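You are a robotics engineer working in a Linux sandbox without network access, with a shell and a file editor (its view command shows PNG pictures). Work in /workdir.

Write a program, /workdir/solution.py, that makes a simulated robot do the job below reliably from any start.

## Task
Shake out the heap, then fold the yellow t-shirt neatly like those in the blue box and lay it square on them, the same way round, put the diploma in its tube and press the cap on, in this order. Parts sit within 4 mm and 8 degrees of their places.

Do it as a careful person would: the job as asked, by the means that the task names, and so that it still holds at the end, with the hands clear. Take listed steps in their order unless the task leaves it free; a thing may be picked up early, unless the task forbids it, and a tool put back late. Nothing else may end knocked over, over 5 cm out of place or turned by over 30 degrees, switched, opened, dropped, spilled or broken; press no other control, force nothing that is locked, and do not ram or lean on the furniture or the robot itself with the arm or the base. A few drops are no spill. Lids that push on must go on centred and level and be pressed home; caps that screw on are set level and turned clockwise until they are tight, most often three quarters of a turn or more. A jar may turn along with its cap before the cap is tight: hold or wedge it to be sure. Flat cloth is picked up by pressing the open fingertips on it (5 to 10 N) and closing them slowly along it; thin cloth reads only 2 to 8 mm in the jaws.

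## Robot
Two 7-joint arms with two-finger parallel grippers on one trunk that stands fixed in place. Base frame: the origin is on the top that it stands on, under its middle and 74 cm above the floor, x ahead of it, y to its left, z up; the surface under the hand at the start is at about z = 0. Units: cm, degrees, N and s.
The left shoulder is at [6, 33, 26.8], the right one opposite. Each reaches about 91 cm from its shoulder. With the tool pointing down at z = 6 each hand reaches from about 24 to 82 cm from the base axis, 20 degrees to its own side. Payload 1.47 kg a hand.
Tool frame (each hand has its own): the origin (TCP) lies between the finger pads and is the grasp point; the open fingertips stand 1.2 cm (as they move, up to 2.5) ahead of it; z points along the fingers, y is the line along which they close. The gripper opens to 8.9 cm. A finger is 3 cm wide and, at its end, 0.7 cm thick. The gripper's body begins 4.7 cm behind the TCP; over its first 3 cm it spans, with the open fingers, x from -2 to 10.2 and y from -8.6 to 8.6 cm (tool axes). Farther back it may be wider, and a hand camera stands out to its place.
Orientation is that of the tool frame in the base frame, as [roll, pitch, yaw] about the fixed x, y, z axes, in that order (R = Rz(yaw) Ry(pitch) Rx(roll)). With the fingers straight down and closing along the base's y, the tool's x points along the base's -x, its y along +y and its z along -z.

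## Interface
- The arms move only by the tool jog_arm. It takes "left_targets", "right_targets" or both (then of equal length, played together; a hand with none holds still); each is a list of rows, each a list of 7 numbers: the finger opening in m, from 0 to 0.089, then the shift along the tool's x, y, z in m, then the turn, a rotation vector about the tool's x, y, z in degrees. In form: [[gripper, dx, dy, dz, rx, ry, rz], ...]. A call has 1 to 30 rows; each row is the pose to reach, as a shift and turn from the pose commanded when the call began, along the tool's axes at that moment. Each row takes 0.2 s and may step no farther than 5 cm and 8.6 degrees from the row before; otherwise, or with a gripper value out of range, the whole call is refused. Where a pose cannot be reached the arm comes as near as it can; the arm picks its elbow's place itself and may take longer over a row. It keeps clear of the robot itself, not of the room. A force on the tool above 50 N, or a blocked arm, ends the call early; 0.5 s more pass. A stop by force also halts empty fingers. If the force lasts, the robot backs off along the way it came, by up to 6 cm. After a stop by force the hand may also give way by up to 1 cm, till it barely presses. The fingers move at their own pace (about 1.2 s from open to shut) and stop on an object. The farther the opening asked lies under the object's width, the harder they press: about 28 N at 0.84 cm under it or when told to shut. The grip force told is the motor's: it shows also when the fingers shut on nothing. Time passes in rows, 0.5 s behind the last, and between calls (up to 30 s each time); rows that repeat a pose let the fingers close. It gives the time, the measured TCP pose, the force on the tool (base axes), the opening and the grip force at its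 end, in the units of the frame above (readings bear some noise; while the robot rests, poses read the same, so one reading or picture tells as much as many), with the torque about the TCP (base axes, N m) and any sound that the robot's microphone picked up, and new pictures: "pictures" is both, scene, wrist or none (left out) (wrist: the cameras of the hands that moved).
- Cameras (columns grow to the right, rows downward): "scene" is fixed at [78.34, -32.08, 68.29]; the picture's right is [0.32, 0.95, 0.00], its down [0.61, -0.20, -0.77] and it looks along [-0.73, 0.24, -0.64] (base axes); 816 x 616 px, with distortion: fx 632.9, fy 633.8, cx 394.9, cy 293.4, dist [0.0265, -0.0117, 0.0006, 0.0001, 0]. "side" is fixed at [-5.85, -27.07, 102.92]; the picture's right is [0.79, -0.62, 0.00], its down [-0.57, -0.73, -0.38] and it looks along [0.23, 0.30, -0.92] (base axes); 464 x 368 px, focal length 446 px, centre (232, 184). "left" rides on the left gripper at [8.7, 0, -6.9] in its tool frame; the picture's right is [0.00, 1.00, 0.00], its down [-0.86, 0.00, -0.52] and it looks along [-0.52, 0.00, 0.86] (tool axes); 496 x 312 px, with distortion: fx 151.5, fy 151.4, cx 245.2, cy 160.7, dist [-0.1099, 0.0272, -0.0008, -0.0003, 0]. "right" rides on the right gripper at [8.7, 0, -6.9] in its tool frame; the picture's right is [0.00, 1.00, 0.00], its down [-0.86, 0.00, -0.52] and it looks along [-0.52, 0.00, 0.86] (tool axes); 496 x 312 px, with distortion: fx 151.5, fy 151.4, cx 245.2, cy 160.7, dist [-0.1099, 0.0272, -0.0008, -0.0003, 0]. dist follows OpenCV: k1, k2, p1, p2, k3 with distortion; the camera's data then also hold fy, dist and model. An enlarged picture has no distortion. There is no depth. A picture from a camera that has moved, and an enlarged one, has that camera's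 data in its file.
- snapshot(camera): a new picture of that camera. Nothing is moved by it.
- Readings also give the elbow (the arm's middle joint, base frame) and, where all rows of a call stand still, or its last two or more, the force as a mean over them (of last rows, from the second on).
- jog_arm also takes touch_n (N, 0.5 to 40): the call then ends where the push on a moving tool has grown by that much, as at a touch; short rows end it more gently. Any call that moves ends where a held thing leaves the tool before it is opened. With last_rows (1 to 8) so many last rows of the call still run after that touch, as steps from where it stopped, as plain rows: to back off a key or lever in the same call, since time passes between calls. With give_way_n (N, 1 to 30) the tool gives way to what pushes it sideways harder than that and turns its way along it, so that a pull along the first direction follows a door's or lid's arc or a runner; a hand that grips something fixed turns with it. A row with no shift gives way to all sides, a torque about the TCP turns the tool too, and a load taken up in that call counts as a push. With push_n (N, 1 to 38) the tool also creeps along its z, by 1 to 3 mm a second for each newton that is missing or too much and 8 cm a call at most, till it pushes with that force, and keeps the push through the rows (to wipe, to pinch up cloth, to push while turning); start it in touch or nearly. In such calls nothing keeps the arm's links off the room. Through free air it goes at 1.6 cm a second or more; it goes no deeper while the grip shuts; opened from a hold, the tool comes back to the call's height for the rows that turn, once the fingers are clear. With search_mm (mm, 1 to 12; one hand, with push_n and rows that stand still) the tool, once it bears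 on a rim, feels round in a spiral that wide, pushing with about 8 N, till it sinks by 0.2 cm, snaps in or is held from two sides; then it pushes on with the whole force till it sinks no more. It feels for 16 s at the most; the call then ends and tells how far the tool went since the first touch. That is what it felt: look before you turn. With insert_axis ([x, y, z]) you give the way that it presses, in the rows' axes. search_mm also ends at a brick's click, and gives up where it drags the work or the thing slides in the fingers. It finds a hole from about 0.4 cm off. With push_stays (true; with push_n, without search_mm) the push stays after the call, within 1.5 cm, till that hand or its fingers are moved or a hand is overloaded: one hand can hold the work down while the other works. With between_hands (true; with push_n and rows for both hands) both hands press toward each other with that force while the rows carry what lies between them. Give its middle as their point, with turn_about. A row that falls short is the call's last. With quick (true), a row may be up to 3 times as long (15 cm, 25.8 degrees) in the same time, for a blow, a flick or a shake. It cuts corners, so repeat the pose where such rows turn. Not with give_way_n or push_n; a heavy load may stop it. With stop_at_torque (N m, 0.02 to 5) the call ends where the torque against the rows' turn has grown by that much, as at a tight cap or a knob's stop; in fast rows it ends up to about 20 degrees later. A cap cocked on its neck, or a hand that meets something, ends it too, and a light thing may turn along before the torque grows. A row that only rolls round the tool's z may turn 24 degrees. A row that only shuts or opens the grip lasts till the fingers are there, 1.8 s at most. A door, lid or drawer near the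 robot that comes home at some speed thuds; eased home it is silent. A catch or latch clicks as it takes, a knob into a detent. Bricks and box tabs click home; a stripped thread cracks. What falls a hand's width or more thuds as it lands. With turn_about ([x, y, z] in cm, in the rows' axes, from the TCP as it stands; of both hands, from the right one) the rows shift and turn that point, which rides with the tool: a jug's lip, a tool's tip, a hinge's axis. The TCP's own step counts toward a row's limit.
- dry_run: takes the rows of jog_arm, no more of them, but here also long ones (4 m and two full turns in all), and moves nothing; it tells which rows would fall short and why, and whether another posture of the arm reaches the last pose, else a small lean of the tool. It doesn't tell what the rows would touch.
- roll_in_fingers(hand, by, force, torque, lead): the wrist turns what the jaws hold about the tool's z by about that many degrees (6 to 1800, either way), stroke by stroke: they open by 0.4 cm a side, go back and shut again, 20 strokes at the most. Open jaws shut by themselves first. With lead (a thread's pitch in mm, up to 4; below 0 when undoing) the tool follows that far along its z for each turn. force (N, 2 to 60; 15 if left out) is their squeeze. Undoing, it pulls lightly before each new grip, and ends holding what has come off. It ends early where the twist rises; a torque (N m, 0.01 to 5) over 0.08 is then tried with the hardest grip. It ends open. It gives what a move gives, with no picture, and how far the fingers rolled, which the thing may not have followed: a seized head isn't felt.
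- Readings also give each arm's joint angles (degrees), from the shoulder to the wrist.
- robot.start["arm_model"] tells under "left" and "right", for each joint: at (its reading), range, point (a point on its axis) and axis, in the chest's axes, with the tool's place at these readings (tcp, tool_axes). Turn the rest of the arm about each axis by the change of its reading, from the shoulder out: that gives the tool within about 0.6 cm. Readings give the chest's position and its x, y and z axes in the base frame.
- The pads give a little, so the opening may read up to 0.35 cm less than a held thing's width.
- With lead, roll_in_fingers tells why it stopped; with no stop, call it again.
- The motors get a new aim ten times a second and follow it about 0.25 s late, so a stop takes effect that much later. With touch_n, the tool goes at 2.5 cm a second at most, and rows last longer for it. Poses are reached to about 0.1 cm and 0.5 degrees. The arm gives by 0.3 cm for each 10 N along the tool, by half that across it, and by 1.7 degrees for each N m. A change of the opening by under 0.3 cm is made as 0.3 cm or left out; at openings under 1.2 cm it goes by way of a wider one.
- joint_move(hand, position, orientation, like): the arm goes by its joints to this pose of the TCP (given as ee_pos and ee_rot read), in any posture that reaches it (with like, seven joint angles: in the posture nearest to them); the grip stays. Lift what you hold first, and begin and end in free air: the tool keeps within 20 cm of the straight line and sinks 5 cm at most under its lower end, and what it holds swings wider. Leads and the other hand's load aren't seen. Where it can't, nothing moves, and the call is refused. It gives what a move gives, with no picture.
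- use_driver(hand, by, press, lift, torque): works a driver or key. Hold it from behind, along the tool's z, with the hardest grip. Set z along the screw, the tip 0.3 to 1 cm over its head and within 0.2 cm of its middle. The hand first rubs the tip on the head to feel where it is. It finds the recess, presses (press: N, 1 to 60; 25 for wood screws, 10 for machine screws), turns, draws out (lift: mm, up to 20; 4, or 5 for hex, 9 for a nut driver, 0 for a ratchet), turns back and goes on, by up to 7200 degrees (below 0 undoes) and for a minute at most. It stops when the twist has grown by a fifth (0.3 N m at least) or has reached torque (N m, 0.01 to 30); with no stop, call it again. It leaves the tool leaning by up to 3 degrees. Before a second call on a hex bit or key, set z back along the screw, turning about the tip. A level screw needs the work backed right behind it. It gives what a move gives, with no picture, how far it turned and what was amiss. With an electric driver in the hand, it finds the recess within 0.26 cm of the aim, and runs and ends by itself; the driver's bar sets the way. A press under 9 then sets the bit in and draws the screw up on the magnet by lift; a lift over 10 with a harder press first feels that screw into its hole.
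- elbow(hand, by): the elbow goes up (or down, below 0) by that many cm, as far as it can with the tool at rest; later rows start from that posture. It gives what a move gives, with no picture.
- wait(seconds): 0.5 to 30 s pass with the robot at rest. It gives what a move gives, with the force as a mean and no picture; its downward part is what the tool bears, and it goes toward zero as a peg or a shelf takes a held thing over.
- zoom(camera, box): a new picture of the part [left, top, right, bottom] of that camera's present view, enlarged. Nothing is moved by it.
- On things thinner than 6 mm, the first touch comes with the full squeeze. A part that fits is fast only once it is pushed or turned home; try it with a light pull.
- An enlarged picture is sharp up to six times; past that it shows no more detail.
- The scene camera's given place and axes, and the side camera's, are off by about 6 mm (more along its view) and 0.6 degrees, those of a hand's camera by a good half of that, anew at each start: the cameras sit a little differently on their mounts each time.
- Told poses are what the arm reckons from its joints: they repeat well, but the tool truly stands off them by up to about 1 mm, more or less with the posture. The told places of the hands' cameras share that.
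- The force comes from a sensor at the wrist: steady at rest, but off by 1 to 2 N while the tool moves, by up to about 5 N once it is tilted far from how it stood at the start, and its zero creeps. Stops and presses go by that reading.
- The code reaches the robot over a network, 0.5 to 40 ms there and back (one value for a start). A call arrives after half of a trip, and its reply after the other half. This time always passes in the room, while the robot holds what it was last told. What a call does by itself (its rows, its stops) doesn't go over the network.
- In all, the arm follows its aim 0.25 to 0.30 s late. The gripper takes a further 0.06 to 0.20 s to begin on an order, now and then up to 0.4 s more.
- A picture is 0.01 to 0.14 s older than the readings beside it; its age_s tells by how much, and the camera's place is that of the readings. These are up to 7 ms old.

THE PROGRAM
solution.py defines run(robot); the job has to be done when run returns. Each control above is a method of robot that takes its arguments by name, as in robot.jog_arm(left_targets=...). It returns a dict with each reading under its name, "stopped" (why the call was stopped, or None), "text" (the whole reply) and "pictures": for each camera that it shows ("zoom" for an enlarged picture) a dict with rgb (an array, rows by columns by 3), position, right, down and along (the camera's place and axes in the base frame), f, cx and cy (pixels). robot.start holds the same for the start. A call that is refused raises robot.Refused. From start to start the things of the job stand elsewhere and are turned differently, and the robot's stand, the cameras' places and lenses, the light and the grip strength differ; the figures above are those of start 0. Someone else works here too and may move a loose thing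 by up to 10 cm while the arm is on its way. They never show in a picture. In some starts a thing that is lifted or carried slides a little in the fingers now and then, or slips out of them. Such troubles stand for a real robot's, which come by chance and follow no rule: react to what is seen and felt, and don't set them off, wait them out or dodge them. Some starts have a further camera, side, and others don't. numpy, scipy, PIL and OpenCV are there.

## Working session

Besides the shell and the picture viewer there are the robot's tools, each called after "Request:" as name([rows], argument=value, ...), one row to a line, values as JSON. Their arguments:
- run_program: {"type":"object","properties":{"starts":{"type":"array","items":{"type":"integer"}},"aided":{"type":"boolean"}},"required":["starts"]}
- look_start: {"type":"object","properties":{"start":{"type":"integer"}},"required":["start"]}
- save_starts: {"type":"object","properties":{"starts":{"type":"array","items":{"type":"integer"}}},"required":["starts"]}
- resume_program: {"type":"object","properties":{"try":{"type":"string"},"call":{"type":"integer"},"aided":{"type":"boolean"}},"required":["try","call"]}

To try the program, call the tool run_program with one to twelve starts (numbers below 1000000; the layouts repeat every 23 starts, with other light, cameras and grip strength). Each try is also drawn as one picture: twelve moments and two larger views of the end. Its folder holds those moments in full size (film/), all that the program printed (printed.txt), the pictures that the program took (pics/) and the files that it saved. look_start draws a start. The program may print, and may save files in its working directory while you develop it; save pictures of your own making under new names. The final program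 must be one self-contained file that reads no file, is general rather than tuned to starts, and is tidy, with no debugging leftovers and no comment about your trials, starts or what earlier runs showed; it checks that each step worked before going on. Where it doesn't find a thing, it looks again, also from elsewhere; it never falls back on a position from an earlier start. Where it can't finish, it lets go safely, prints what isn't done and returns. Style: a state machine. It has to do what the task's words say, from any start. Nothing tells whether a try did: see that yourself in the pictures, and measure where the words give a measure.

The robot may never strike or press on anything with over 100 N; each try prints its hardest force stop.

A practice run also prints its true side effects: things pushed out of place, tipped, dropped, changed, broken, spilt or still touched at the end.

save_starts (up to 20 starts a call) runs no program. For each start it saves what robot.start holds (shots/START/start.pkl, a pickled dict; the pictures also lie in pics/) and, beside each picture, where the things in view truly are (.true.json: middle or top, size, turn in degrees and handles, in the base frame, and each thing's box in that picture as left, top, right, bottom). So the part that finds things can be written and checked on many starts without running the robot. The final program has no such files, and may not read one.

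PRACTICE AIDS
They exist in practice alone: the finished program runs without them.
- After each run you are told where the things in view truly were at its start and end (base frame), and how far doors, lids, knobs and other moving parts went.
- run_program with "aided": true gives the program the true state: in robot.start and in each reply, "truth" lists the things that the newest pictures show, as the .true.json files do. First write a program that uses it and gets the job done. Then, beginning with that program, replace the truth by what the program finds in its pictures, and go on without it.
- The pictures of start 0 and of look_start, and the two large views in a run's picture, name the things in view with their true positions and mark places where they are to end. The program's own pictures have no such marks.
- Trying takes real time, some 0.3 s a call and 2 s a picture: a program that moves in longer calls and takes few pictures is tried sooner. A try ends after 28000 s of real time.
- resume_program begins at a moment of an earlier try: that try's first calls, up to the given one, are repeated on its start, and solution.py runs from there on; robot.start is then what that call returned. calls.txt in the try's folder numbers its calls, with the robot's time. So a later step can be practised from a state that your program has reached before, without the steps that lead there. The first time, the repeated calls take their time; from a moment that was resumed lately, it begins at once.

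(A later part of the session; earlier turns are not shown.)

```bash
cd /workdir && cat src/b_hands.py
```

```text
# ---------------------------------------------------------------- moving the hands

@dataclass
class Goal:
    """Where the lowest point of the fingertips is to go, and how freely the hand may stand there."""
    tip: np.ndarray
    opening: float = None
    sides: tuple = ()       # compass directions that the hand's camera side may take
    spin: float = 0.0       # without sides: the turn since the goal before
    play: float = 0.0       # how far the hand may be turned off that
    tilt: tuple = (0, 0)    # the wished lean of the hand's body
    give: float = 36.0      # how far the lean may differ from that
    level: float = 0.0      # how much it matters that both fingertips are equally high
    poise: float = 0.8      # how much it matters that the elbow is up
    drift: float = 0.0      # how far the hands of this leg may shift together
    steady: bool = False    # the hand keeps the turn and lean that it has

    def poses(self, turns, opening):
        """The poses for camera sides and leans, and how much the fingertips' slant counts against each."""
        poses = np.c_[np.tile(self.tip, (len(turns), 1)), turns, np.full(len(turns), opening)]
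        R = frames(poses)[1]
        poses[:, 2] += np.abs(R[:, 2, :2]) @ [1.5, opening / 2 + 0.6]
        return poses, 10 * self.level * R[:, 2, 1]


@dataclass
class Waypoint:
    pose: np.ndarray
    side: float
    elbow_first: bool = False


@dataclass
class Branch:
    """One hand's way so far in a search."""
    q: np.ndarray
    way: list
    cost: float = 0.0
    room: float = 99.0
    balls: np.ndarray = None


DEBUG_PLAN = __import__('os').environ.get('DP')  # DEV
# The gap between the right arm's foot and the camera post, by which that hand gets behind the robot.
GATE = np.array([4.0, -14.0, 33.0])
# Where both arms have the most room.
MIDDLE = np.array([27.0, 0.0, 28.0])
LEANS = np.array([(0, 0)] + [r * heading(a)[:2] for r in (0.45, 1.0) for a in range(0, 360, 45)])


def pair(middle, direction, half, **freedom):
    """A leg for both hands, the left one in a direction from their middle."""
    return {h: Goal(middle + s * half * heading(direction), **freedom) for h, s in zip(HANDS, (1, -1))}


def row_count(changes, shift, angle):
    """How many rows some changes of pose take, at so many cm and degrees a row."""
    return 1 + int(max(max((norm(d[:3]) + 0.045 * norm(d[4:6])) / shift, (abs(d[3]) + norm(d[4:6])) / angle) for d in changes))


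def crowding(room):
    return 2 * np.maximum(0, 3 - room) ** 2 + 60 * np.maximum(0, 1 - room)


class Hands:
    """Plans and plays the motions of both hands and keeps the newest readings."""

    def __init__(self, robot):
        self.robot = robot
        self.last = robot.start
        self.arms = {hand: Arm(robot.start, hand) for hand in HANDS}
        self.opening = {hand: min(OPEN, self.width(hand)) for hand in HANDS}
        self.side = dict.fromkeys(HANDS, 0.0)
        self.things = np.zeros((0, 4))
        self.trail = []

    def width(self, hand):
        return self.last[hand + "_width"]

    def joints(self, hand):
        return np.radians(self.last[hand + "_joint angles"])

    def frame(self, hand):
        return (np.array(self.last[hand + "_ee_pos"], float),
                Rotation.from_euler("xyz", self.last[hand + "_ee_rot"], degrees=True).as_matrix())

    def pose(self, hand):
        p, R = self.frame(hand)
        toward, angle = azimuth(-R[:, 2]), np.degrees(np.arctan2(norm(R[:2, 2]), -R[2, 2]))
        side = self.side[hand] + wrap(azimuth(lean(toward, -angle) @ R[:, 0]) - self.side[hand])
        return np.r_[p + FINGERTIP * R[:, 2], side, angle * heading(toward)[:2], self.opening[hand]]

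    def tip(self, hand):
        return self.pose(hand)[:3]

    def choices(self, hand, branch, goal):
        """The poses that meet a goal, with the camera side that each stands for and its cost."""
        arm, before = self.arms[hand], branch.way[-1].pose
        twist = -arm.mirror * np.degrees(branch.q[6]) - wrap(azimuth(goal.tip - arm.base) - azimuth(before[:3] - arm.base))
        sides = [before[3] + wrap(twist + side - before[3]) - twist for side in goal.sides] or [branch.way[-1].side + goal.spin]
        opening = before[6] if goal.opening is None else goal.opening
        found = []
        for side, off in itertools.product(sides, (0, -0.5, 0.5, -1, 1) if goal.play else (0,)):
            yaw = side + off * goal.play
            for share in (LEANS if goal.give else LEANS[:1]) @ turn(UP, yaw)[:2, :2].T:
                found.append((yaw, *(goal.tilt[:2] + goal.give * share), side, 3 * off ** 2 + 4 * share @ share))
        found = np.array([(*before[3:6], branch.way[-1].side, 0)] if goal.steady else found)
        poses, slant = goal.poses(found[:, :3], opening)
        return poses, found[:, 3], found[:, 4] + (((poses - before)[:, 3:6] / [130, 45, 45]) ** 2).sum(1) + slant ** 2

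    def extend(self, hand, branches, goal, steps):
        """For each branch, its best few continuations to the goal, with the elbow as it is or raised first."""
        arm = self.arms[hand]
        if goal is None:
            return [[replace(b, way=b.way + b.way[-1:], balls=arm.balls(b.q[None], b.way[-1].pose[6]))] for b in branches]
        batches = []
        for i, (branch, raised, sag) in enumerate(zip(branches, *arm.elbow_up(np.array([b.q for b in branches])))):
            poses, sides, cost = self.choices(hand, branch, goal)
            for lift, q, extra in [(False, branch.q, goal.poise * sag), (True, raised, 2.0)][:1 + (goal.poise * sag > 1.2)]:
                batches.append((poses, sides, cost + extra,
                                *(np.repeat([v], len(poses), 0) for v in (i, lift, q, branch.way[-1].pose))))
        poses, sides, cost, parent, lift, q, first = map(np.concatenate, zip(*batches))
        q, balls, margins = arm.sweep(q, first, poses, steps, self.things)
        room = margins.min((1, 2))
        cost = cost + crowding(room)
        grown = []
        for i, b in enumerate(branches):
            best = [k for side in np.unique(sides[parent == i])
                    for k in sorted(np.flatnonzero((parent == i) & (sides == side)), key=cost.__getitem__)[:14]]
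            grown.append([Branch(q[k], b.way + [Waypoint(poses[k], sides[k], lift[k])], b.cost + cost[k],
                                 min(b.room, room[k]), balls[k]) for k in best])
        return grown

    def search(self, legs, least):
        """Rough waypoints through the legs ({hand: Goal} each), or None if all leave less than the least room."""
        beam = [(0.0, 99.0, *(Branch(self.joints(h), [Waypoint(self.pose(h), self.pose(h)[3])]) for h in HANDS))]
        for leg in legs:
            far = max(max(norm(leg[h].tip - b.way[-1].pose[:3]), abs(leg[h].spin) / 5, 30 * bool(leg[h].sides))
                      for h, b in zip(HANDS, beam[0][2:]) if h in leg)
            steps, grown = int(np.clip(far / 4 + 1, 3, 12)), []
            for i, hand in enumerate(HANDS):
                distinct = {id(state[2 + i]): state[2 + i] for state in beam}
                grown.append(dict(zip(distinct, self.extend(hand, list(distinct.values()), leg.get(hand), steps))))
            kinds = {}
            for shared, room, left, right in beam:
                lefts, rights = grown[0][id(left)], grown[1][id(right)]
                a, b = (np.array([branch.balls for branch in group], np.float32) for group in (lefts, rights))
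                apart = gaps(a[:, None], RADII, b[None], RADII).min(-1)
                for (i, j), cost in np.ndenumerate(shared + crowding(apart)):
                    state = cost, min(room, apart[i, j], lefts[i].room, rights[j].room), lefts[i], rights[j]
                    if state[1] > least:
                        kinds.setdefault(tuple(round(b.way[-1].side) for b in state[2:]), []).append(state)
            beam = [state for states in kinds.values()
                    for state in sorted(states, key=self.total)[:max(1, 6 // len(kinds))]]
            beam = sorted(beam, key=self.total)[:8]
            if not beam:
                if DEBUG_PLAN: print('      dead', {h: np.round(g.tip, 1).tolist() for h, g in leg.items()})  # DEV
                return None
            if DEBUG_PLAN: print('      leg', *[(np.round(b.way[-1].pose).astype(int).tolist(), np.degrees(b.q).round().astype(int).tolist(), round(float(b.room),1), why(self.arms[h], b.q, b.way[-1].pose[6], self.things)) for h, b in zip(HANDS, beam[0][2:]) if h in leg], round(beam[0][1],1))  # DEV
        return [{h: b.way[i + 1] for h, b in zip(HANDS, beam[0][2:]) if h in leg} for i, leg in enumerate(legs)]

    def rehearse(self, legs, way, changes):
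        """Tries a batch of changes (per leg: a shift, then turn and lean of each hand): poses, shortfalls and room."""
        count = len(changes)
        q = {h: np.tile(self.joints(h), (count, 1)) for h in HANDS}
        now = {h: self.pose(h) for h in HANDS}
        balls = {h: self.arms[h].balls(q[h], now[h][6])[:, None] for h in HANDS}
        planned, poses, margins, costs = dict(now), [], [], []
        for leg, points, change in zip(legs, way, changes.reshape(count, -1, 3, 3).swapaxes(0, 1)):
            balls = {h: b[:, -1:] for h, b in balls.items()}
            steps = row_count([point.pose - planned[h] for h, point in points.items()], 4, 14) + 1
            planned.update((h, point.pose) for h, point in points.items())
            for h, point in points.items():
                goal, first = leg[h], now[h]
                freedom = np.array([goal.play, goal.give, goal.give]) + 1e-9
                turns = point.pose[3:6] + freedom * change[:, 1 + HANDS.index(h)]
                now[h], slant = goal.poses(np.broadcast_to(first[..., 3:6], turns.shape) if goal.steady else turns, point.pose[6])
                now[h][:, :3] += goal.drift * change[:, 0] * [1, 1, 0.4]
                q[h] = self.arms[h].elbow_up(q[h])[0] if point.elbow_first else q[h]
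                q[h], balls[h], margin = self.arms[h].sweep(q[h], first, now[h], steps, self.things)
                used = np.c_[change[:, 0], (now[h][:, 3:6] - [point.side, *goal.tilt[:2]]) / np.maximum(freedom, 1)]
                margins.append(margin.reshape(count, -1))
                costs += [used * (1 + 0.5 * used ** 4), 0.5 * slant[:, None]]
            margins.append(gaps(balls["left"], RADII, balls["right"], RADII))
            poses.append({h: now[h] for h in points})
        margins = np.hstack(margins)
        return poses, np.hstack([np.maximum(0, 2.8 - margins) + 2 * np.maximum(0, 1.8 - margins), *costs]), margins.min(1)

    def ease(self, legs, way):
        """Works a tight way loose within its goals' freedom: the new waypoints and their room."""
        change = np.zeros(9 * len(legs))
        unit = np.eye(len(change))
        (poses, _, room), best = self.rehearse(legs, way, change[None]), 0
        for _ in range(8):
            if room[best] > 2:
                break
            errors = self.rehearse(legs, way, np.r_[[change], change + 0.03 * unit])[1]
            slopes = (errors[1:] - errors[0]) / 0.03
            steps = [np.linalg.solve(slopes @ slopes.T + damping * unit, slopes @ errors[0]) for damping in 4.0 ** np.arange(7)]
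            poses, after, room = self.rehearse(legs, way, change - steps)
            best = np.linalg.norm(after, axis=1).argmin()
            change = change - steps[best]
            if DEBUG_PLAN: print('      ease', norm(after[best]), room[best])  # DEV
            if norm(after[best]) > 0.96 * norm(errors[0]):
                break
        return [{h: replace(point, pose=new[h][best]) for h, point in points.items()} for points, new in zip(way, poses)], room[best]

    def plan(self, routes):
        """Waypoints for the first of the routes (lists of legs) that has ample room, or else the roomiest."""
        best, room = None, 0.4
        for tried, legs in enumerate(routes):
            way = self.search(legs, room - 4)
            way, found = self.ease(legs, way) if way else (None, 0)
            if found > room:
                best, room = way, found
            if room > max(0.8, 1.7 - 0.2 * tried):
                break
        self.info = f"<{tried} {room:.1f}>"  # DEV
        if best is None:
            print("   refused", [{h[0]: np.round(g.tip).tolist() for h, g in leg.items()} for leg in legs[:4]])  # DEV
            raise Trouble("no clear way for the arms")
        return best

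    def ways_out(self, leg, inward):
        """The legs that take low hands up and a share of the way inward, and through the gate as a leg needs it."""
        tips = {h: self.tip(h) for h in HANDS}
        if tips["left"][0] < -6 and tips["left"][1] < 6:
            legs = [{"left": Goal(np.array([tips["left"][0], GATE[1] - 4, 19]), play=40, tilt=(60, 0), give=22),
                     "right": Goal(at(tips["right"] + [-3, 3, 0], 24), play=20)},
                    {"left": Goal(GATE + [6, 0, -7], play=30, tilt=(50, 0), give=22)}]
        else:
            rise = {h: Goal(at(tip + inward * (tip[0] > -6) * (MIDDLE - tip), 13), play=20, drift=3,
                            tilt=0.5 * self.pose(h)[4:6] + 8 * heading(azimuth(tip - self.arms[h].base))[:2])
                    for h, tip in tips.items() if tip[2] < 9.5}
            legs = [rise] if rise else []
        if "right" in leg and (tips["right"][0] < -6) != (leg["right"].tip[0] < -6):
            legs.append({"right": Goal(GATE, sides=(100,), play=30)})
        return legs, {**tips, **{h: goal.tip for leg in legs for h, goal in leg.items()}}

    def routes_to(self, leg, count=10):
        """Routes through free air to a leg: up and straight there at first, then by ever wider detours."""
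        start, tips = self.ways_out(leg, 0.2)
        yield [*start, leg]
        if len(leg) == 2:
            yield from ([*start, *self.circling(tips, leg, early), leg] for early in (False, True))
        dice = np.random.default_rng(0)
        for width, inward in zip(np.linspace(6, 18, count - 1), itertools.cycle((0.2, 0, 0.4))):
            (start, tips), via = self.ways_out(leg, inward), {}
            for h, goal in leg.items():
                away = heading(azimuth(tips[h] - tips[other(h)]) + dice.uniform(-80, 80))
                place = tips[h] + dice.uniform(0, 1) * (goal.tip - tips[h]) + dice.uniform(0.3, 1) * width * away
                via[h] = Goal(at(place, max(place[2], 21)), sides=goal.sides if dice.random() < 0.5 else (), play=60, drift=6)
            yield [*start, via, leg]

    @staticmethod
    def circling(tips, leg, turn_early):
        """Legs on which the hands go round each other, well apart, to above a leg's goals."""
        ends = np.array([[tips[h] for h in HANDS], [leg[h].tip for h in HANDS]])
        first, last = (wrap(azimuth(left - right) - 90) + 90 for left, right in ends)
        legs = []
        for share in np.linspace(0.15, 0.85, 2 + int(abs(last - first) / 70)):
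            middle = 0.6 * np.average(ends.mean(1), 0, [1 - share, share]) + 0.4 * MIDDLE
            legs.append(pair(at(middle, max(middle[2], 24)), first + share * (last - first), 14, play=50, drift=8))
        for hand, goal in legs[0 if turn_early else -1].items():
            goal.sides = leg[hand].sides
        return legs

    @staticmethod
    def total(state):
        return state[0] + state[2].cost + state[3].cost

    def move(self, *legs, pace=4.5, **options):
        """Goes through waypoints and checks that the hands arrive; tells whether a touch ended it."""
        for way, tolerance in ((legs, 1.2), (legs[-1:], 2.0)):
            if self.follow(way, pace, **options):
                return True
            if all(norm(self.tip(h) - point.pose[:3]) < tolerance for h, point in legs[-1].items()):
                return False
        raise Trouble("a hand fell short of its goal")

    def follow(self, legs, pace, **options):
        """Jogs through waypoints, no faster than pace (cm a row)."""
        now = {hand: self.pose(hand) for hand in HANDS if any(hand in leg for leg in legs)}
        tracks = {hand: [] for hand in now}
        for leg in legs:
            for hand in (hand for hand in leg if leg[hand].elbow_first):
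                if self.play(tracks, **options):
                    return True
                tracks = {hand: [] for hand in now}
                self.last = self.robot.elbow(hand=hand, by=30)
                self.note([hand])  # DEV
            steps = {hand: (leg[hand].pose if hand in leg else pose) - pose for hand, pose in now.items()}
            rows = row_count(steps.values(), pace, 8.3)
            for hand, step in steps.items():
                tracks[hand] += [now[hand] + step * np.r_[[row / rows] * 6, 1] for row in range(1, rows + 1)]
                now[hand] = tracks[hand][-1]
        return self.play(tracks, **options)

    def go(self, *legs, **options):
        return self.move(*self.plan([legs]), **options)

    def play(self, tracks, **options):
        """Jogs through one pose a row; tells whether an asked-for touch ended it."""
        length = len(next(iter(tracks.values())))
        most = 20 if length and any(np.ptp(np.array(track)[:, 3]) > 140 for track in tracks.values()) else 30
        for first in range(0, length, most):
            targets = {}
            for hand, track in tracks.items():
                poses = np.array(track[first:first + most])
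                (p, R), (places, turns) = self.frame(hand), frames(poses)
                targets[hand + "_targets"] = np.c_[np.clip(poses[:, 6] / 100, 0, 0.089), (places - p) @ R / 100,
                                                   Rotation.from_matrix(R.T @ turns).as_rotvec(degrees=True)].tolist()
                self.side[hand], self.opening[hand] = poses[-1, [3, 6]]
            self.last = self.robot.jog_arm(**targets, pictures="none", **options)
            rows = [{h: track[i] for h, track in tracks.items()} for i in range(first, min(length, first + most))]
            behind = [sum(norm(pose[:3] - self.tip(h)) for h, pose in row.items()) for row in rows]
            self.trail += rows[:np.argmin(behind) + 1]
            self.note({h: t[first:first + most][-1] for h, t in tracks.items()})  # DEV
            if self.last["stopped"]:
                if "as was asked" in self.last["stopped"] or "search_mm" in options:
                    return True
                raise Trouble(self.last["stopped"])
        return False

    def grip(self, hands, opening, after=0):
        """Sets the fingers with the hands at rest."""
        self.play({h: [np.r_[self.pose(h)[:6], opening]] * (1 + after) for h in hands})

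    def rest(self):
        self.last = self.robot.wait(seconds=0.5)

    def put_back(self):
        """Takes whatever is held back along the way that it came."""
        if self.trail and any(self.width(h) > self.opening[h] + 0.15 for h in HANDS):
            self.follow([{h: Waypoint(np.r_[pose[:6], self.opening[h]], 0) for h, pose in row.items()}
                         for row in self.trail[::2][::-1]], 3)

    def open_up(self):
        """Opens the fingers and lifts low hands straight up."""
        self.play({h: [np.r_[self.pose(h)[:6], min(OPEN, self.width(h) + 2.5)]] for h in HANDS})
        low = {h: Waypoint(self.pose(h) + np.r_[5 * UP, 0, 0, 0, 0], 0) for h in HANDS if self.tip(h)[2] < 20}
        self.follow([low] if low else [], 2)

    def limber_up(self, left_place):
        """Takes both hands by their joints to free air in front, ending with the elbows up."""
        for hand, poses in (("left", [(*left_place, -30), (40, 14, 36, -60), (42, 24, 36, 0)]),
                            ("right", [(30, -20, 32, 30), (34, -30, 36, 90), (38, -26, 38, -60)])):
            if self.tip(hand)[2] > 20:
                any(self.repose(hand, np.r_[pose, 0, 0, OPEN]) for pose in poses)

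    def repose(self, hand, pose):
        """Goes by the joints to a pose, ending with the elbow up; tells whether the arm found a way."""
        p, R = frames(pose[None])
        try:
            self.last = self.robot.joint_move(
                hand=hand, position=p[0].tolist(), like=np.degrees(self.arms[hand].plain(p, R)[0][0]).tolist(),
                orientation=Rotation.from_matrix(R[0]).as_euler("xyz", degrees=True).tolist())
        except self.robot.Refused:
            return False
        self.note([hand])  # DEV
        if self.last["stopped"]:
            raise Trouble(self.last["stopped"])
        return True
```

```bash
cd /workdir && cat src/c_see.py
```

```text
# ---------------------------------------------------------------- pictures

def project(picture, points):
    """The pixels at which a picture shows points of the base frame."""
    x, y, z = ((points - picture["position"]) @ picture[axis] for axis in ("right", "down", "along"))
    x, y = x / np.maximum(z, 0.1), y / np.maximum(z, 0.1)
    k1, k2, p1, p2, k3 = np.zeros(5) if picture.get("dist") is None else picture["dist"]
    r = x * x + y * y
    gain = 1 + r * (k1 + r * (k2 + r * k3))
    x, y = x * gain + 2 * p1 * x * y + p2 * (r + 2 * x * x), y * gain + p1 * (r + 2 * y * y) + 2 * p2 * x * y
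    return np.stack([x * picture["f"] + picture["cx"], y * picture.get("fy", picture["f"]) + picture["cy"]], -1)


def table_colour(picture):
    """The colour of the table top, which fills most of a picture from above."""
    rgb = cv2.blur(picture["rgb"], (5, 5))[::4, ::4].reshape(-1, 3).astype(float)
    grey = rgb[rgb.min(1) > 0.65 * rgb.max(1)]
    return np.median(grey[grey.sum(1) > np.percentile(grey.sum(1), 35)], axis=0)


class Chart:
    """A picture redrawn as a map of a level plane, with the table's colour as white."""

    def __init__(self, picture, white, middle, reach, scale=5):
        self.camera, self.scale, self.z = np.array(picture["position"], float), scale, middle[2]
        self.origin = np.array(middle[:2]) - reach
        self.grid = self.place(np.moveaxis(np.indices((int(2 * reach * scale) + 1,) * 2), 0, -1))
        pixels = project(picture, self.grid).astype(np.float32)
        self.rgb = cv2.remap(cv2.GaussianBlur((picture["rgb"] / white).astype(np.float32), (0, 0), 0.8),
                             pixels, None, cv2.INTER_LINEAR, borderMode=cv2.BORDER_REPLICATE)
        self.seen = ((pixels >= 0) & (pixels < picture["rgb"].shape[1::-1])).all(-1)
        r, g, b = np.moveaxis(self.rgb + 0.01, -1, 0)
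        warm = self.seen & (g > 0.66 * r) & (r > 0.14)
        self.yellow = warm & (g < r) & (b / g < 0.9 * g / r - 0.14)
        self.brown = warm & (g < 0.85 * r) & (b < 0.76 * g) & ~self.yellow
        self.red = self.seen & (g < 0.62 * r) & (b > 0.6 * g) & (b < 0.75 * r) & (r > 0.25)
        self.blue = self.seen & (r < 0.7 * b) & (g < 0.9 * b) & (b > 0.1)
        self.green = self.seen & (g > 1.08 * r) & (g > 1.18 * b) & (g > 0.2)

    def place(self, index):
        xy = np.asarray(index) / self.scale + self.origin
        return np.concatenate([xy, np.full(xy.shape[:-1] + (1,), self.z)], -1)

    def index(self, points):
        return (np.asarray(points)[..., :2] - self.origin) * self.scale

    def sample(self, field, points):
        index = np.moveaxis(self.index(np.atleast_2d(points)), -1, 0)
        return ndimage.map_coordinates(field.astype(np.float32, copy=False), index, order=1, mode="nearest")

    def raised(self, points, z):
        """Where what is drawn at the points truly is, if it lies at height z."""
        return self.camera + (points - self.camera) * (self.camera[2] - z) / (self.camera[2] - points[..., 2:])

    def area(self, mask):
        return mask.sum() / self.scale ** 2

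    def morph(self, mask, operation, size):
        kernel = cv2.getStructuringElement(cv2.MORPH_ELLIPSE, (int(size * self.scale) | 1,) * 2)
        return cv2.morphologyEx(mask.astype(np.uint8), operation, kernel) > 0

    def blobs(self, mask, least):
        """The connected parts of a mask that cover at least so many square cm, largest first."""
        labels, _ = ndimage.label(mask)
        sizes = np.bincount(labels.ravel())[1:] / self.scale ** 2
        return [labels == i + 1 for i in np.argsort(-sizes) if sizes[i] >= least]

    def outside(self, mask):
        """For each cell, how far it lies outside the mask (below zero inside)."""
        inner, outer = (cv2.distanceTransform(m.astype(np.uint8), cv2.DIST_L2, 5) for m in (mask, ~mask))
        return (outer - inner + mask - 0.5) / self.scale

    def outline(self, mask):
        contours, _ = cv2.findContours(mask.astype(np.uint8), cv2.RETR_EXTERNAL, cv2.CHAIN_APPROX_NONE)
        return self.place(max(contours, key=len)[:, 0, ::-1])

    def cloth(self):
        """The yellow garments in view, largest first."""
        mask = ndimage.binary_fill_holes(self.morph(self.morph(self.yellow, cv2.MORPH_OPEN, 0.6), cv2.MORPH_CLOSE, 1.0))
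        return self.blobs(self.morph(mask, cv2.MORPH_OPEN, 1.0), 60)

    def rims(self, radius):
        """Centres of round edges of about a radius, clearest first; the side away from the camera counts most."""
        logs = cv2.GaussianBlur(np.log(self.rgb + 0.25), (0, 0), 0.04 * self.scale)
        gx, gy = (np.gradient(logs, axis=axis) for axis in (0, 1))
        strength = np.sqrt((gx * gx + gy * gy).sum(-1))
        weight = self.seen / (strength + 1e-6) / (strength + 0.08)
        cos, sin = weight * (gx * gx - gy * gy).sum(-1), weight * 2 * (gx * gy).sum(-1)
        span = int(1.3 * radius * self.scale)
        x, y = np.mgrid[-span:span + 1, -span:span + 1] / self.scale
        bearing = np.arctan2(y, x)
        far = 0.3 + (np.cos(bearing - np.radians(azimuth(self.grid.mean((0, 1)) - self.camera))) > -0.1)
        scores = []
        for size in radius * np.array([0.96, 1, 1.04]):
            ring = far * np.exp(-((np.hypot(x, y) - size) * self.scale) ** 2)
            ring = ring / ring.sum() * np.exp(2j * bearing)
            scores.append(cv2.filter2D(cos, -1, ring.real) + cv2.filter2D(sin, -1, ring.imag))
        score = np.max(scores, axis=0)
        peaks = np.argwhere((score > 0.28) & (score == ndimage.maximum_filter(score, span)))
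        return self.place(peaks[np.argsort(-score[tuple(peaks.T)])])

    def near(self, point, radius):
        return np.hypot(*np.moveaxis(self.grid[..., :2] - point[:2], -1, 0)) < radius


# ---------------------------------------------------------------- the round things

@dataclass(frozen=True)
class Round:
    name: str
    top: float
    rim: float
    width: float
    squeeze: float = 0.0


TUBE = Round("tube", 16.3, 1.87, 4.2)
DIPLOMA = Round("diploma", 15.4, 1.27, 2.7, 0.8)
CAP = Round("cap", 2.5, 2.15, 4.4, 1.0)
SOCKET_TOP = 4.6


def find_round(chart, thing):
    """The centre of the thing's top in a chart of that height, or None."""
    for centre in chart.rims(thing.rim)[:12]:
        inside = chart.near(centre, 0.7 * thing.rim)
        colour = np.median(chart.rgb[inside], axis=0)
        if thing is TUBE:
            fits = colour[0] < 0.45 and 1.5 < chart.area(chart.blue & chart.near(centre, 7)) < 40
        elif thing is DIPLOMA:
            rim = np.percentile(chart.rgb[chart.near(centre, 1.1 * thing.rim) & ~inside], 75, axis=0)
            fits = rim.min() > max(0.45, 0.62 * rim.max()) and 0.6 * colour.max() < colour.min() < 0.75 * rim.min()
        else:
            fits = chart.yellow[inside].mean() > 0.8 and chart.area(chart.yellow & chart.near(centre, 4)) < 27
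        if fits:
            return centre
    return None
```

```bash
cd /workdir && cat src/c_shirt.py; cat src/ids.py src/dev.py src/dev2.py
```

```text
# ---------------------------------------------------------------- the shirt

# The shirt lying flat: half its width, its length, and how far its star lies below the collar's tips.
HALF_WIDTH, LENGTH, STAR_DROP = 15.9, 42.3, 14.4
# Its top edge: distances from the middle, and how far the edge lies below the collar's tips there.
NECKLINE = ([0, 3.3, 5.1, 6.3, 11], [1.3, 1.0, 0, 1.0, 2.9])


@dataclass
class Frame:
    """A place on the table with a direction: up points from a shirt's hem to its collar."""
    origin: np.ndarray
    angle: float

    @property
    def up(self):
        return heading(self.angle)

    @property
    def across(self):
        return heading(self.angle - 90)

    def __call__(self, across, up, z=0.0):
        return at(self.origin, z) + np.multiply.outer(across, self.across) + np.multiply.outer(up, self.up)

    def local(self, points):
        return (points - self.origin) @ self.across, (points - self.origin) @ self.up

    def turned(self, degrees):
        return Frame(self.origin, wrap(self.angle + degrees))


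@dataclass
class Grip:
    """A spot for the fingertips, and the compass direction along which they close."""
    spot: np.ndarray
    outward: float
    opening: float = 4.0
    tilt: tuple = (0, 0)
    askew: float = 0.0
    play: float = 15.0


class Garment:
    """The silhouette of a shirt in a chart."""

    def __init__(self, chart, mask):
        self.chart, self.mask = chart, mask
        self.cells, self.edge = chart.grid[mask], chart.outline(mask)
        stars = chart.blobs(chart.red & mask, 3)
        self.star = chart.grid[stars[0]].mean(0) if stars else None

    def reach(self, frame, across):
        """How far it reaches up a frame, within a finger's width of a line."""
        a, up = frame.local(self.edge)
        return np.median([up[np.abs(a - across - off) < 0.2].max(initial=-99) for off in (-1, 0, 1)])

    def sides(self, frame, up):
        """How far it reaches to the right and to the left of a frame's line."""
        return np.array([self.reach(frame.turned(-90 * s), -s * up) for s in (1, -1)])

    def collar(self, angle):
        """The middle between the collar's tips, where the top edge is most like the neckline."""
        frame, spots = Frame(self.star, angle), np.arange(-6.5, 6.6, 0.25)
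        across, up = frame.local(self.edge)
        fits = []
        for middle in np.arange(-4, 4.1, 0.25):
            top = np.where(np.abs(across - middle - spots[:, None]) < 0.2, up, 0).max(1) + np.interp(np.abs(spots), *NECKLINE)
            line = np.polyfit(spots, top, 1)
            fits.append((np.std(top - np.polyval(line, spots)) + 0.015 * middle ** 2, middle, line[1]))
        return frame(*min(fits)[1:])

    def spine(self, angle):
        """For a shirt lying at full length, print up: its middle line from the collar, and its length."""
        if self.star is None:
            return None, 0
        rough = Frame(self.collar(angle), angle)
        length = self.reach(rough.turned(180), 0)
        right, left = self.sides(rough, 6 - length)
        middle = HALF_WIDTH - left if 22 < right + left < 27.5 else (right - left) / 2
        spine = Frame(rough.origin, azimuth(rough.origin - rough(middle, 6 - length)))
        aside, up = spine.local(self.star)
        if abs(length - LENGTH + 0.5) > 3.5 or abs(aside) > 2.2 or abs(up + STAR_DROP) > 3 or abs(wrap(spine.angle - angle)) > 15:
            return None, 0
        return spine, length

    def box(self, angle):
        """The middle and direction (the one nearest to angle) of a folded shirt, and its width and length."""
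        step = (np.roll(self.edge, 4 * self.chart.scale, axis=0) - self.edge)[:, :2] @ [1, 1j]
        square = np.degrees(np.angle((step ** 4).sum())) / 4
        for _ in range(3):
            off = (np.degrees(np.angle(step)) - square + 45) % 90 - 45
            square += np.average(off, weights=np.exp(-(off / 12) ** 2))
        frame = Frame(np.zeros(3), angle + (square - angle + 45) % 90 - 45)
        across, up = frame.local(self.cells)
        sides, ends = np.percentile(across, [5, 95]), np.percentile(up, [0.3, 99.7])
        return Frame(frame(sides.mean(), ends.mean()), frame.angle), np.array([np.ptp(sides) / 0.9, np.ptp(ends) + 0.4])

    def end(self, toward):
        """The side facing a direction: a frame on it pointing outward, half its width, and how unlike the hem it is."""
        left, right = (self.edge[(self.edge @ heading(toward + s * 35)).argmax()] for s in (1, -1))
        frame, half = Frame(at(left + right, 0) / 2, azimuth(left - right) - 90), norm(left - right) / 2
        bow = [self.reach(frame, across) for across in (-9, -3, 3, 9)]
        flanks = np.ravel([self.sides(frame, -depth) for depth in (3, 5, 7)]) - HALF_WIDTH + 0.5
        return frame, half, np.minimum(np.abs(np.r_[bow, flanks]), 4).mean()

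    def end_grips(self, toward):
        """Grips just inside the two corners of the side facing a direction."""
        frame, half, _ = self.end(toward)
        return [Grip(frame(across, self.reach(frame, across) - 1.1), frame.angle, 3.4) for across in (1.8 - half, half - 1.8)]

    def far_grips(self):
        """Pairs of grips at the pointed ends of a crumpled shirt, the farthest apart first."""
        chart, edge = self.chart, self.edge
        blunt = chart.sample(cv2.GaussianBlur(self.mask.astype(np.float32), (0, 0), 1.8 * chart.scale), edge)
        grips = {}
        for i in np.flatnonzero(blunt == ndimage.minimum_filter1d(blunt, 4 * chart.scale, mode="wrap")):
            outward = azimuth(edge[i] - chart.grid[self.mask & chart.near(edge[i], 3.5)].mean(0))
            grips[i] = Grip(at(edge[i] - 2.2 * heading(outward), 0), outward)
        pairs = sorted(itertools.combinations(grips, 2), key=lambda p: 20 * blunt[list(p)].sum() - norm(edge[p[0]] - edge[p[1]]))
        return [[grips[a], grips[b]] for a, b in pairs]


def hanging_chart(picture, left, right):
    """A chart of the upright plane through two fingertips (x along them, y up), and the cloth that hangs in it."""
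    along = heading(azimuth(left - right))
    axes = np.array([along, UP, np.cross(along, UP)])
    view = {**picture, **{name: axes @ picture[name] for name in ("right", "down", "along")},
            "position": axes @ (picture["position"] - (left + right) / 2)}
    chart = Chart(view, table_colour(picture), np.array([0, -18.0, 0]), 24, 4)
    return chart, chart.morph(chart.morph(chart.yellow, cv2.MORPH_CLOSE, 3.5), cv2.MORPH_ERODE, 1.0)


def lettering_width(chart, cloth):
    """The width of the line of print near the top of a hanging shirt, or 0."""
    x, y = chart.grid[..., 0], chart.grid[..., 1]
    cloth = cloth & (np.abs(x) < 13) & (np.abs(y + 5) < 5)
    if not cloth.any():
        return 0
    blueness = chart.rgb[..., 2] / (chart.rgb[..., 0] + 0.01)
    ink = cloth & (blueness > np.median(blueness[cloth]) + 0.3)
    lines = chart.blobs(chart.morph(ink, cv2.MORPH_DILATE, 1.5), 8)
    return np.ptp(x[lines[0] & ink]) if lines else 0
IDS={(78.3, -32.1): 0, (79.7, -27.4): 1, (128.7, -49.6): 2, (-55.2, -55.2): 3, (92.0, 44.0): 4, (72.3, 17.7): 5, (80.8, -35.8): 6, (75.9, 27.2): 7, (96.3, 46.3): 8, (91.3, -15.3): 9, (-47.8, -64.4): 10, (-53.0, -30.1): 11, (83.8, -27.0): 12, (87.3, 18.8): 13, (-16.3, -57.4): 14, (81.9, -14.4): 15, (74.3, -39.6): 16, (-46.8, -31.3): 17, (-37.7, -47.1): 18, (78.1, 13.7): 19, (-43.8, -35.8): 20, (-59.7, -29.5): 21, (81.2, 48.4): 22, (103.7, 33.2): 23, (81.3, -32.2): 24, (73.9, -18.0): 25, (104.0, -41.8): 26, (-58.4, -52.6): 27, (85.8, -28.2): 28, (83.2, -28.6): 29, (69.8, 15.9): 30, (127.2, -55.7): 31, (-54.0, -48.7): 32, (91.4, 47.7): 33, (94.7, -42.2): 34, (75.9, 28.4): 35, (63.4, 37.5): 36, (-40.1, -36.4): 37, (81.1, -29.4): 38, (94.1, 56.4): 39}
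def which(robot): return None if 'scene' not in robot.start.get('pictures',{}) else IDS.get(tuple(np.round(robot.start['pictures']['scene']['position'][:2],1).tolist()))

_log=open('log.txt','w')
_print=print
def print(*a,**k): _print(*a,file=_log,flush=True)

import time,traceback
_T0=time.time()
_MODEL={'arm_model': {'left': {'at': [34.95, 1.85, 11.2, 85.61, -0.34, 92.53, -133.79], 'range': [[-175.0, 175.0], [-116.0, 118.0], [-175.0, 175.0], [-3.0, 181.0], [-175.0, 175.0], [-95.0, 178.0], [-175.0, 175.0]], 'point': [[6.0, 33.0, 0.0], [6.0, 33.0, 0.0], [6.78, 32.46, 29.29], [10.41, 28.67, 29.12], [33.92, 4.3, 38.4], [33.92, 4.3, 38.4], [39.19, -1.19, 28.71]], 'axis': [[0.0, 0.0, -1.0], [0.5728, 0.8197, 0.0], [-0.0265, 0.0185, -0.9995], [0.721, 0.6929, -0.0063], [-0.6924, 0.7201, -0.045], [0.7208, 0.6931, -0.0003], [-0.0003, 0.0008, 1.0]], 'slides': [False, False, False, False, False, False, False], 'tcp': [39.2, -1.2, 13.73], 'tool_axes': [[-1.0, -0.0015, -0.0003], [-0.0015, 1.0, -0.0008], [0.0003, -0.0008, -1.0]]}, 'right': {'at': [67.57, -58.76, -34.83, 127.6, -30.16, 103.83, -140.16], 'range': [[-175.0, 175.0], [-116.0, 118.0], [-175.0, 175.0], [-3.0, 181.0], [-175.0, 175.0], [-95.0, 178.0], [-175.0, 175.0]], 'point': [[6.0, -33.0, 0.0], [6.0, -33.0, 0.0], [-3.56, -56.16, 15.2], [0.07, -55.23, 18.88], [26.88, -37.97, 33.6], [26.88, -37.97, 33.6], [32.72, -33.1, 23.9]], 'axis': [[0.0, 0.0, 1.0], [-0.9244, 0.3815, 0.0], [-0.3262, -0.7903, 0.5186], [-0.6458, 0.587, 0.4883], [0.746, 0.6214, 0.2396], [-0.6401, 0.7683, 0.0007], [0.0001, 0.0009, -1.0]], 'slides': [False, False, False, False, False, False, False], 'tcp': [32.72, -33.09, 8.92], 'tool_axes': [[-1.0, 0.0006, -0.0001], [0.0006, 1.0, 0.0009], [0.0001, 0.0009, -1.0]]}}, 'chest position': [-0.01, 0.08, 26.81], 'chest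 axes': [[1.0, 0.0001, 0.0], [-0.0001, 1.0, 0.0], [0.0, 0.0, 1.0]]}
def _note(s,hands):
    l=s.last
    def one(h):
        p=s.pose(h)
        return f"{h[0]}:{np.round(p[:3],1).tolist()} {np.round(p[3:6]).astype(int).tolist()} F{l[h+'_force']} w{l[h+'_width']:.2f}".replace(', ',',')+(f' MISS{norm(hands[h][:3]-p[:3]):.1f}' if isinstance(hands,dict) and not l['stopped'] and norm(hands[h][:3]-p[:3])>.7 else '')
    f=[x.name for x in traceback.extract_stack()[:-1] if x.name not in('play','move','go','grip','repose','follow','hover','<genexpr>')][-1]
    print(f"[{l['clock']:.1f}|{time.time()-_T0:.0f}] {f}",*[one(h) for h in hands],getattr(s,'info',''),(l['stopped'] or '').replace('the force on the tool changed by as much as was asked','touch').split(';')[0][:120],l.get('extra',''));s.info=''
Hands.note=_note
_init=Hands.__init__
def _init2(s,robot):
    if 'arm_model' not in robot.start:
        print('resumed',list(robot.start));st=dict(_MODEL);st.update(robot.start if 'left_ee_pos' in robot.start else robot.wait(seconds=.5));robot.start=st
    _init(s,robot)
    for h in HANDS:
        if s.last[h+'_grasp_force']>3 or s.opening[h]<1.2: s.opening[h]=0.0
Hands.__init__=_init2
def truth(robot,cam):
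    r=robot.snapshot(camera=cam)
    for t in r.get('truth',[]):
        if t['name']=='yellow t-shirt': print('   truth',{k:v for k,v in t.items() if k not in('name','box')})
    return r
def why(arm,q,w,things):
    b=arm.balls(q[None],w)[0];m=b[4:];r=RADII[4:];o=np.maximum(KEEP_OUT[:,0]-m[:,None],m[:,None]-KEEP_OUT[:,1])
    k=np.linalg.norm(np.maximum(o,0),axis=-1)-r[:,None]
    d={'post':gaps(m,r,POST[:,:3],POST[:,3]),'things':gaps(m,r,things[:,:3],things[:,3]) if len(things) else 9,'keep%d'%k.min(0).argmin():k.min(),'table':(m[:-2,2]-r[:-2]).min()+1.5,'self':gaps(b[WRIST],RADII[WRIST],b[ROOT],RADII[ROOT]),'lim':arm.spare(q[None])[0]/6}
    return ','.join(f'{n}={v:.1f}' for n,v in d.items() if v<2)
VAR={'bite':[7,7,8.5,8.5],'drag':[1,1,1,1,1,1,2.5,2.5,2.5,2.5,2.5,2.5],'lean':[8,25],'roll':[40,20,0],'less':[0,12,12,0,12],'off':[130,130,130,160,160,160]}
ORDER=[3,10,11,14,17,18,20,21,1,4,7,15]
_K=[0]
def V(n): return VAR[n][_K[0]%len(VAR[n])]
_N=[0]
def _show(s):
    g=s.shirt;c=g.chart;k=1.5;o=np.ascontiguousarray(cv2.resize(np.clip(c.rgb*170,0,255).astype(np.uint8)*c.seen[...,None],None,fx=k,fy=k))
    px=lambda P:np.round(c.index(P)[...,::-1]*k).astype(np.int32)
    f,L=g.spine(s.site.angle)
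    if f:
        for a in(-SIDE_FOLD,0,SIDE_FOLD): cv2.polylines(o,[px(f(np.array([a,a]),np.array([0,-L])))],False,(0,0,255),1)
        print('   SHOW',np.round([*s.site.local(f.origin),f.angle,L,*f.local(g.star)],1).tolist(),*['%.1f/%.1f'%tuple(g.sides(f,-d)) for d in(7,14,21,28,L-5)])
    o=np.ascontiguousarray(o[::-1,::-1,::-1]);_N[0]+=1
    m=int(7*c.scale*k);cv2.imwrite(f'dbg_{_N[0]:02d}.png',o[m:-m,m:-m])
Job.show=_show
def _spy(s):
    s.robot.snapshot(camera='scene');s.robot.snapshot(camera='right')
Job.spy=_spy
def _keep(job,name): print('STATE',name)
_run=run
def run(robot):
    k=which(robot);_K[0]=ORDER.index(k) if k in ORDER else 0
    print('VAR',k,{n:V(n) for n in VAR})
    snap=robot.snapshot
    def snapshot(camera):
        r=snap(camera=camera)
        for t in r.get('truth',[]):
            if t['name']=='yellow t-shirt' and camera=='right': print('   truth',*[str(t[n]).replace(' ','') for n in('lies_open','top_z','own_corners','neck','corners')])
        return r
    robot.snapshot=snapshot
    try: _run(robot)
    except Exception as e:
        print('EXC',repr(e),[(x.name,x.lineno) for x in traceback.extract_tb(e.__traceback__)][2:]);_print(repr(e)[:150])
```

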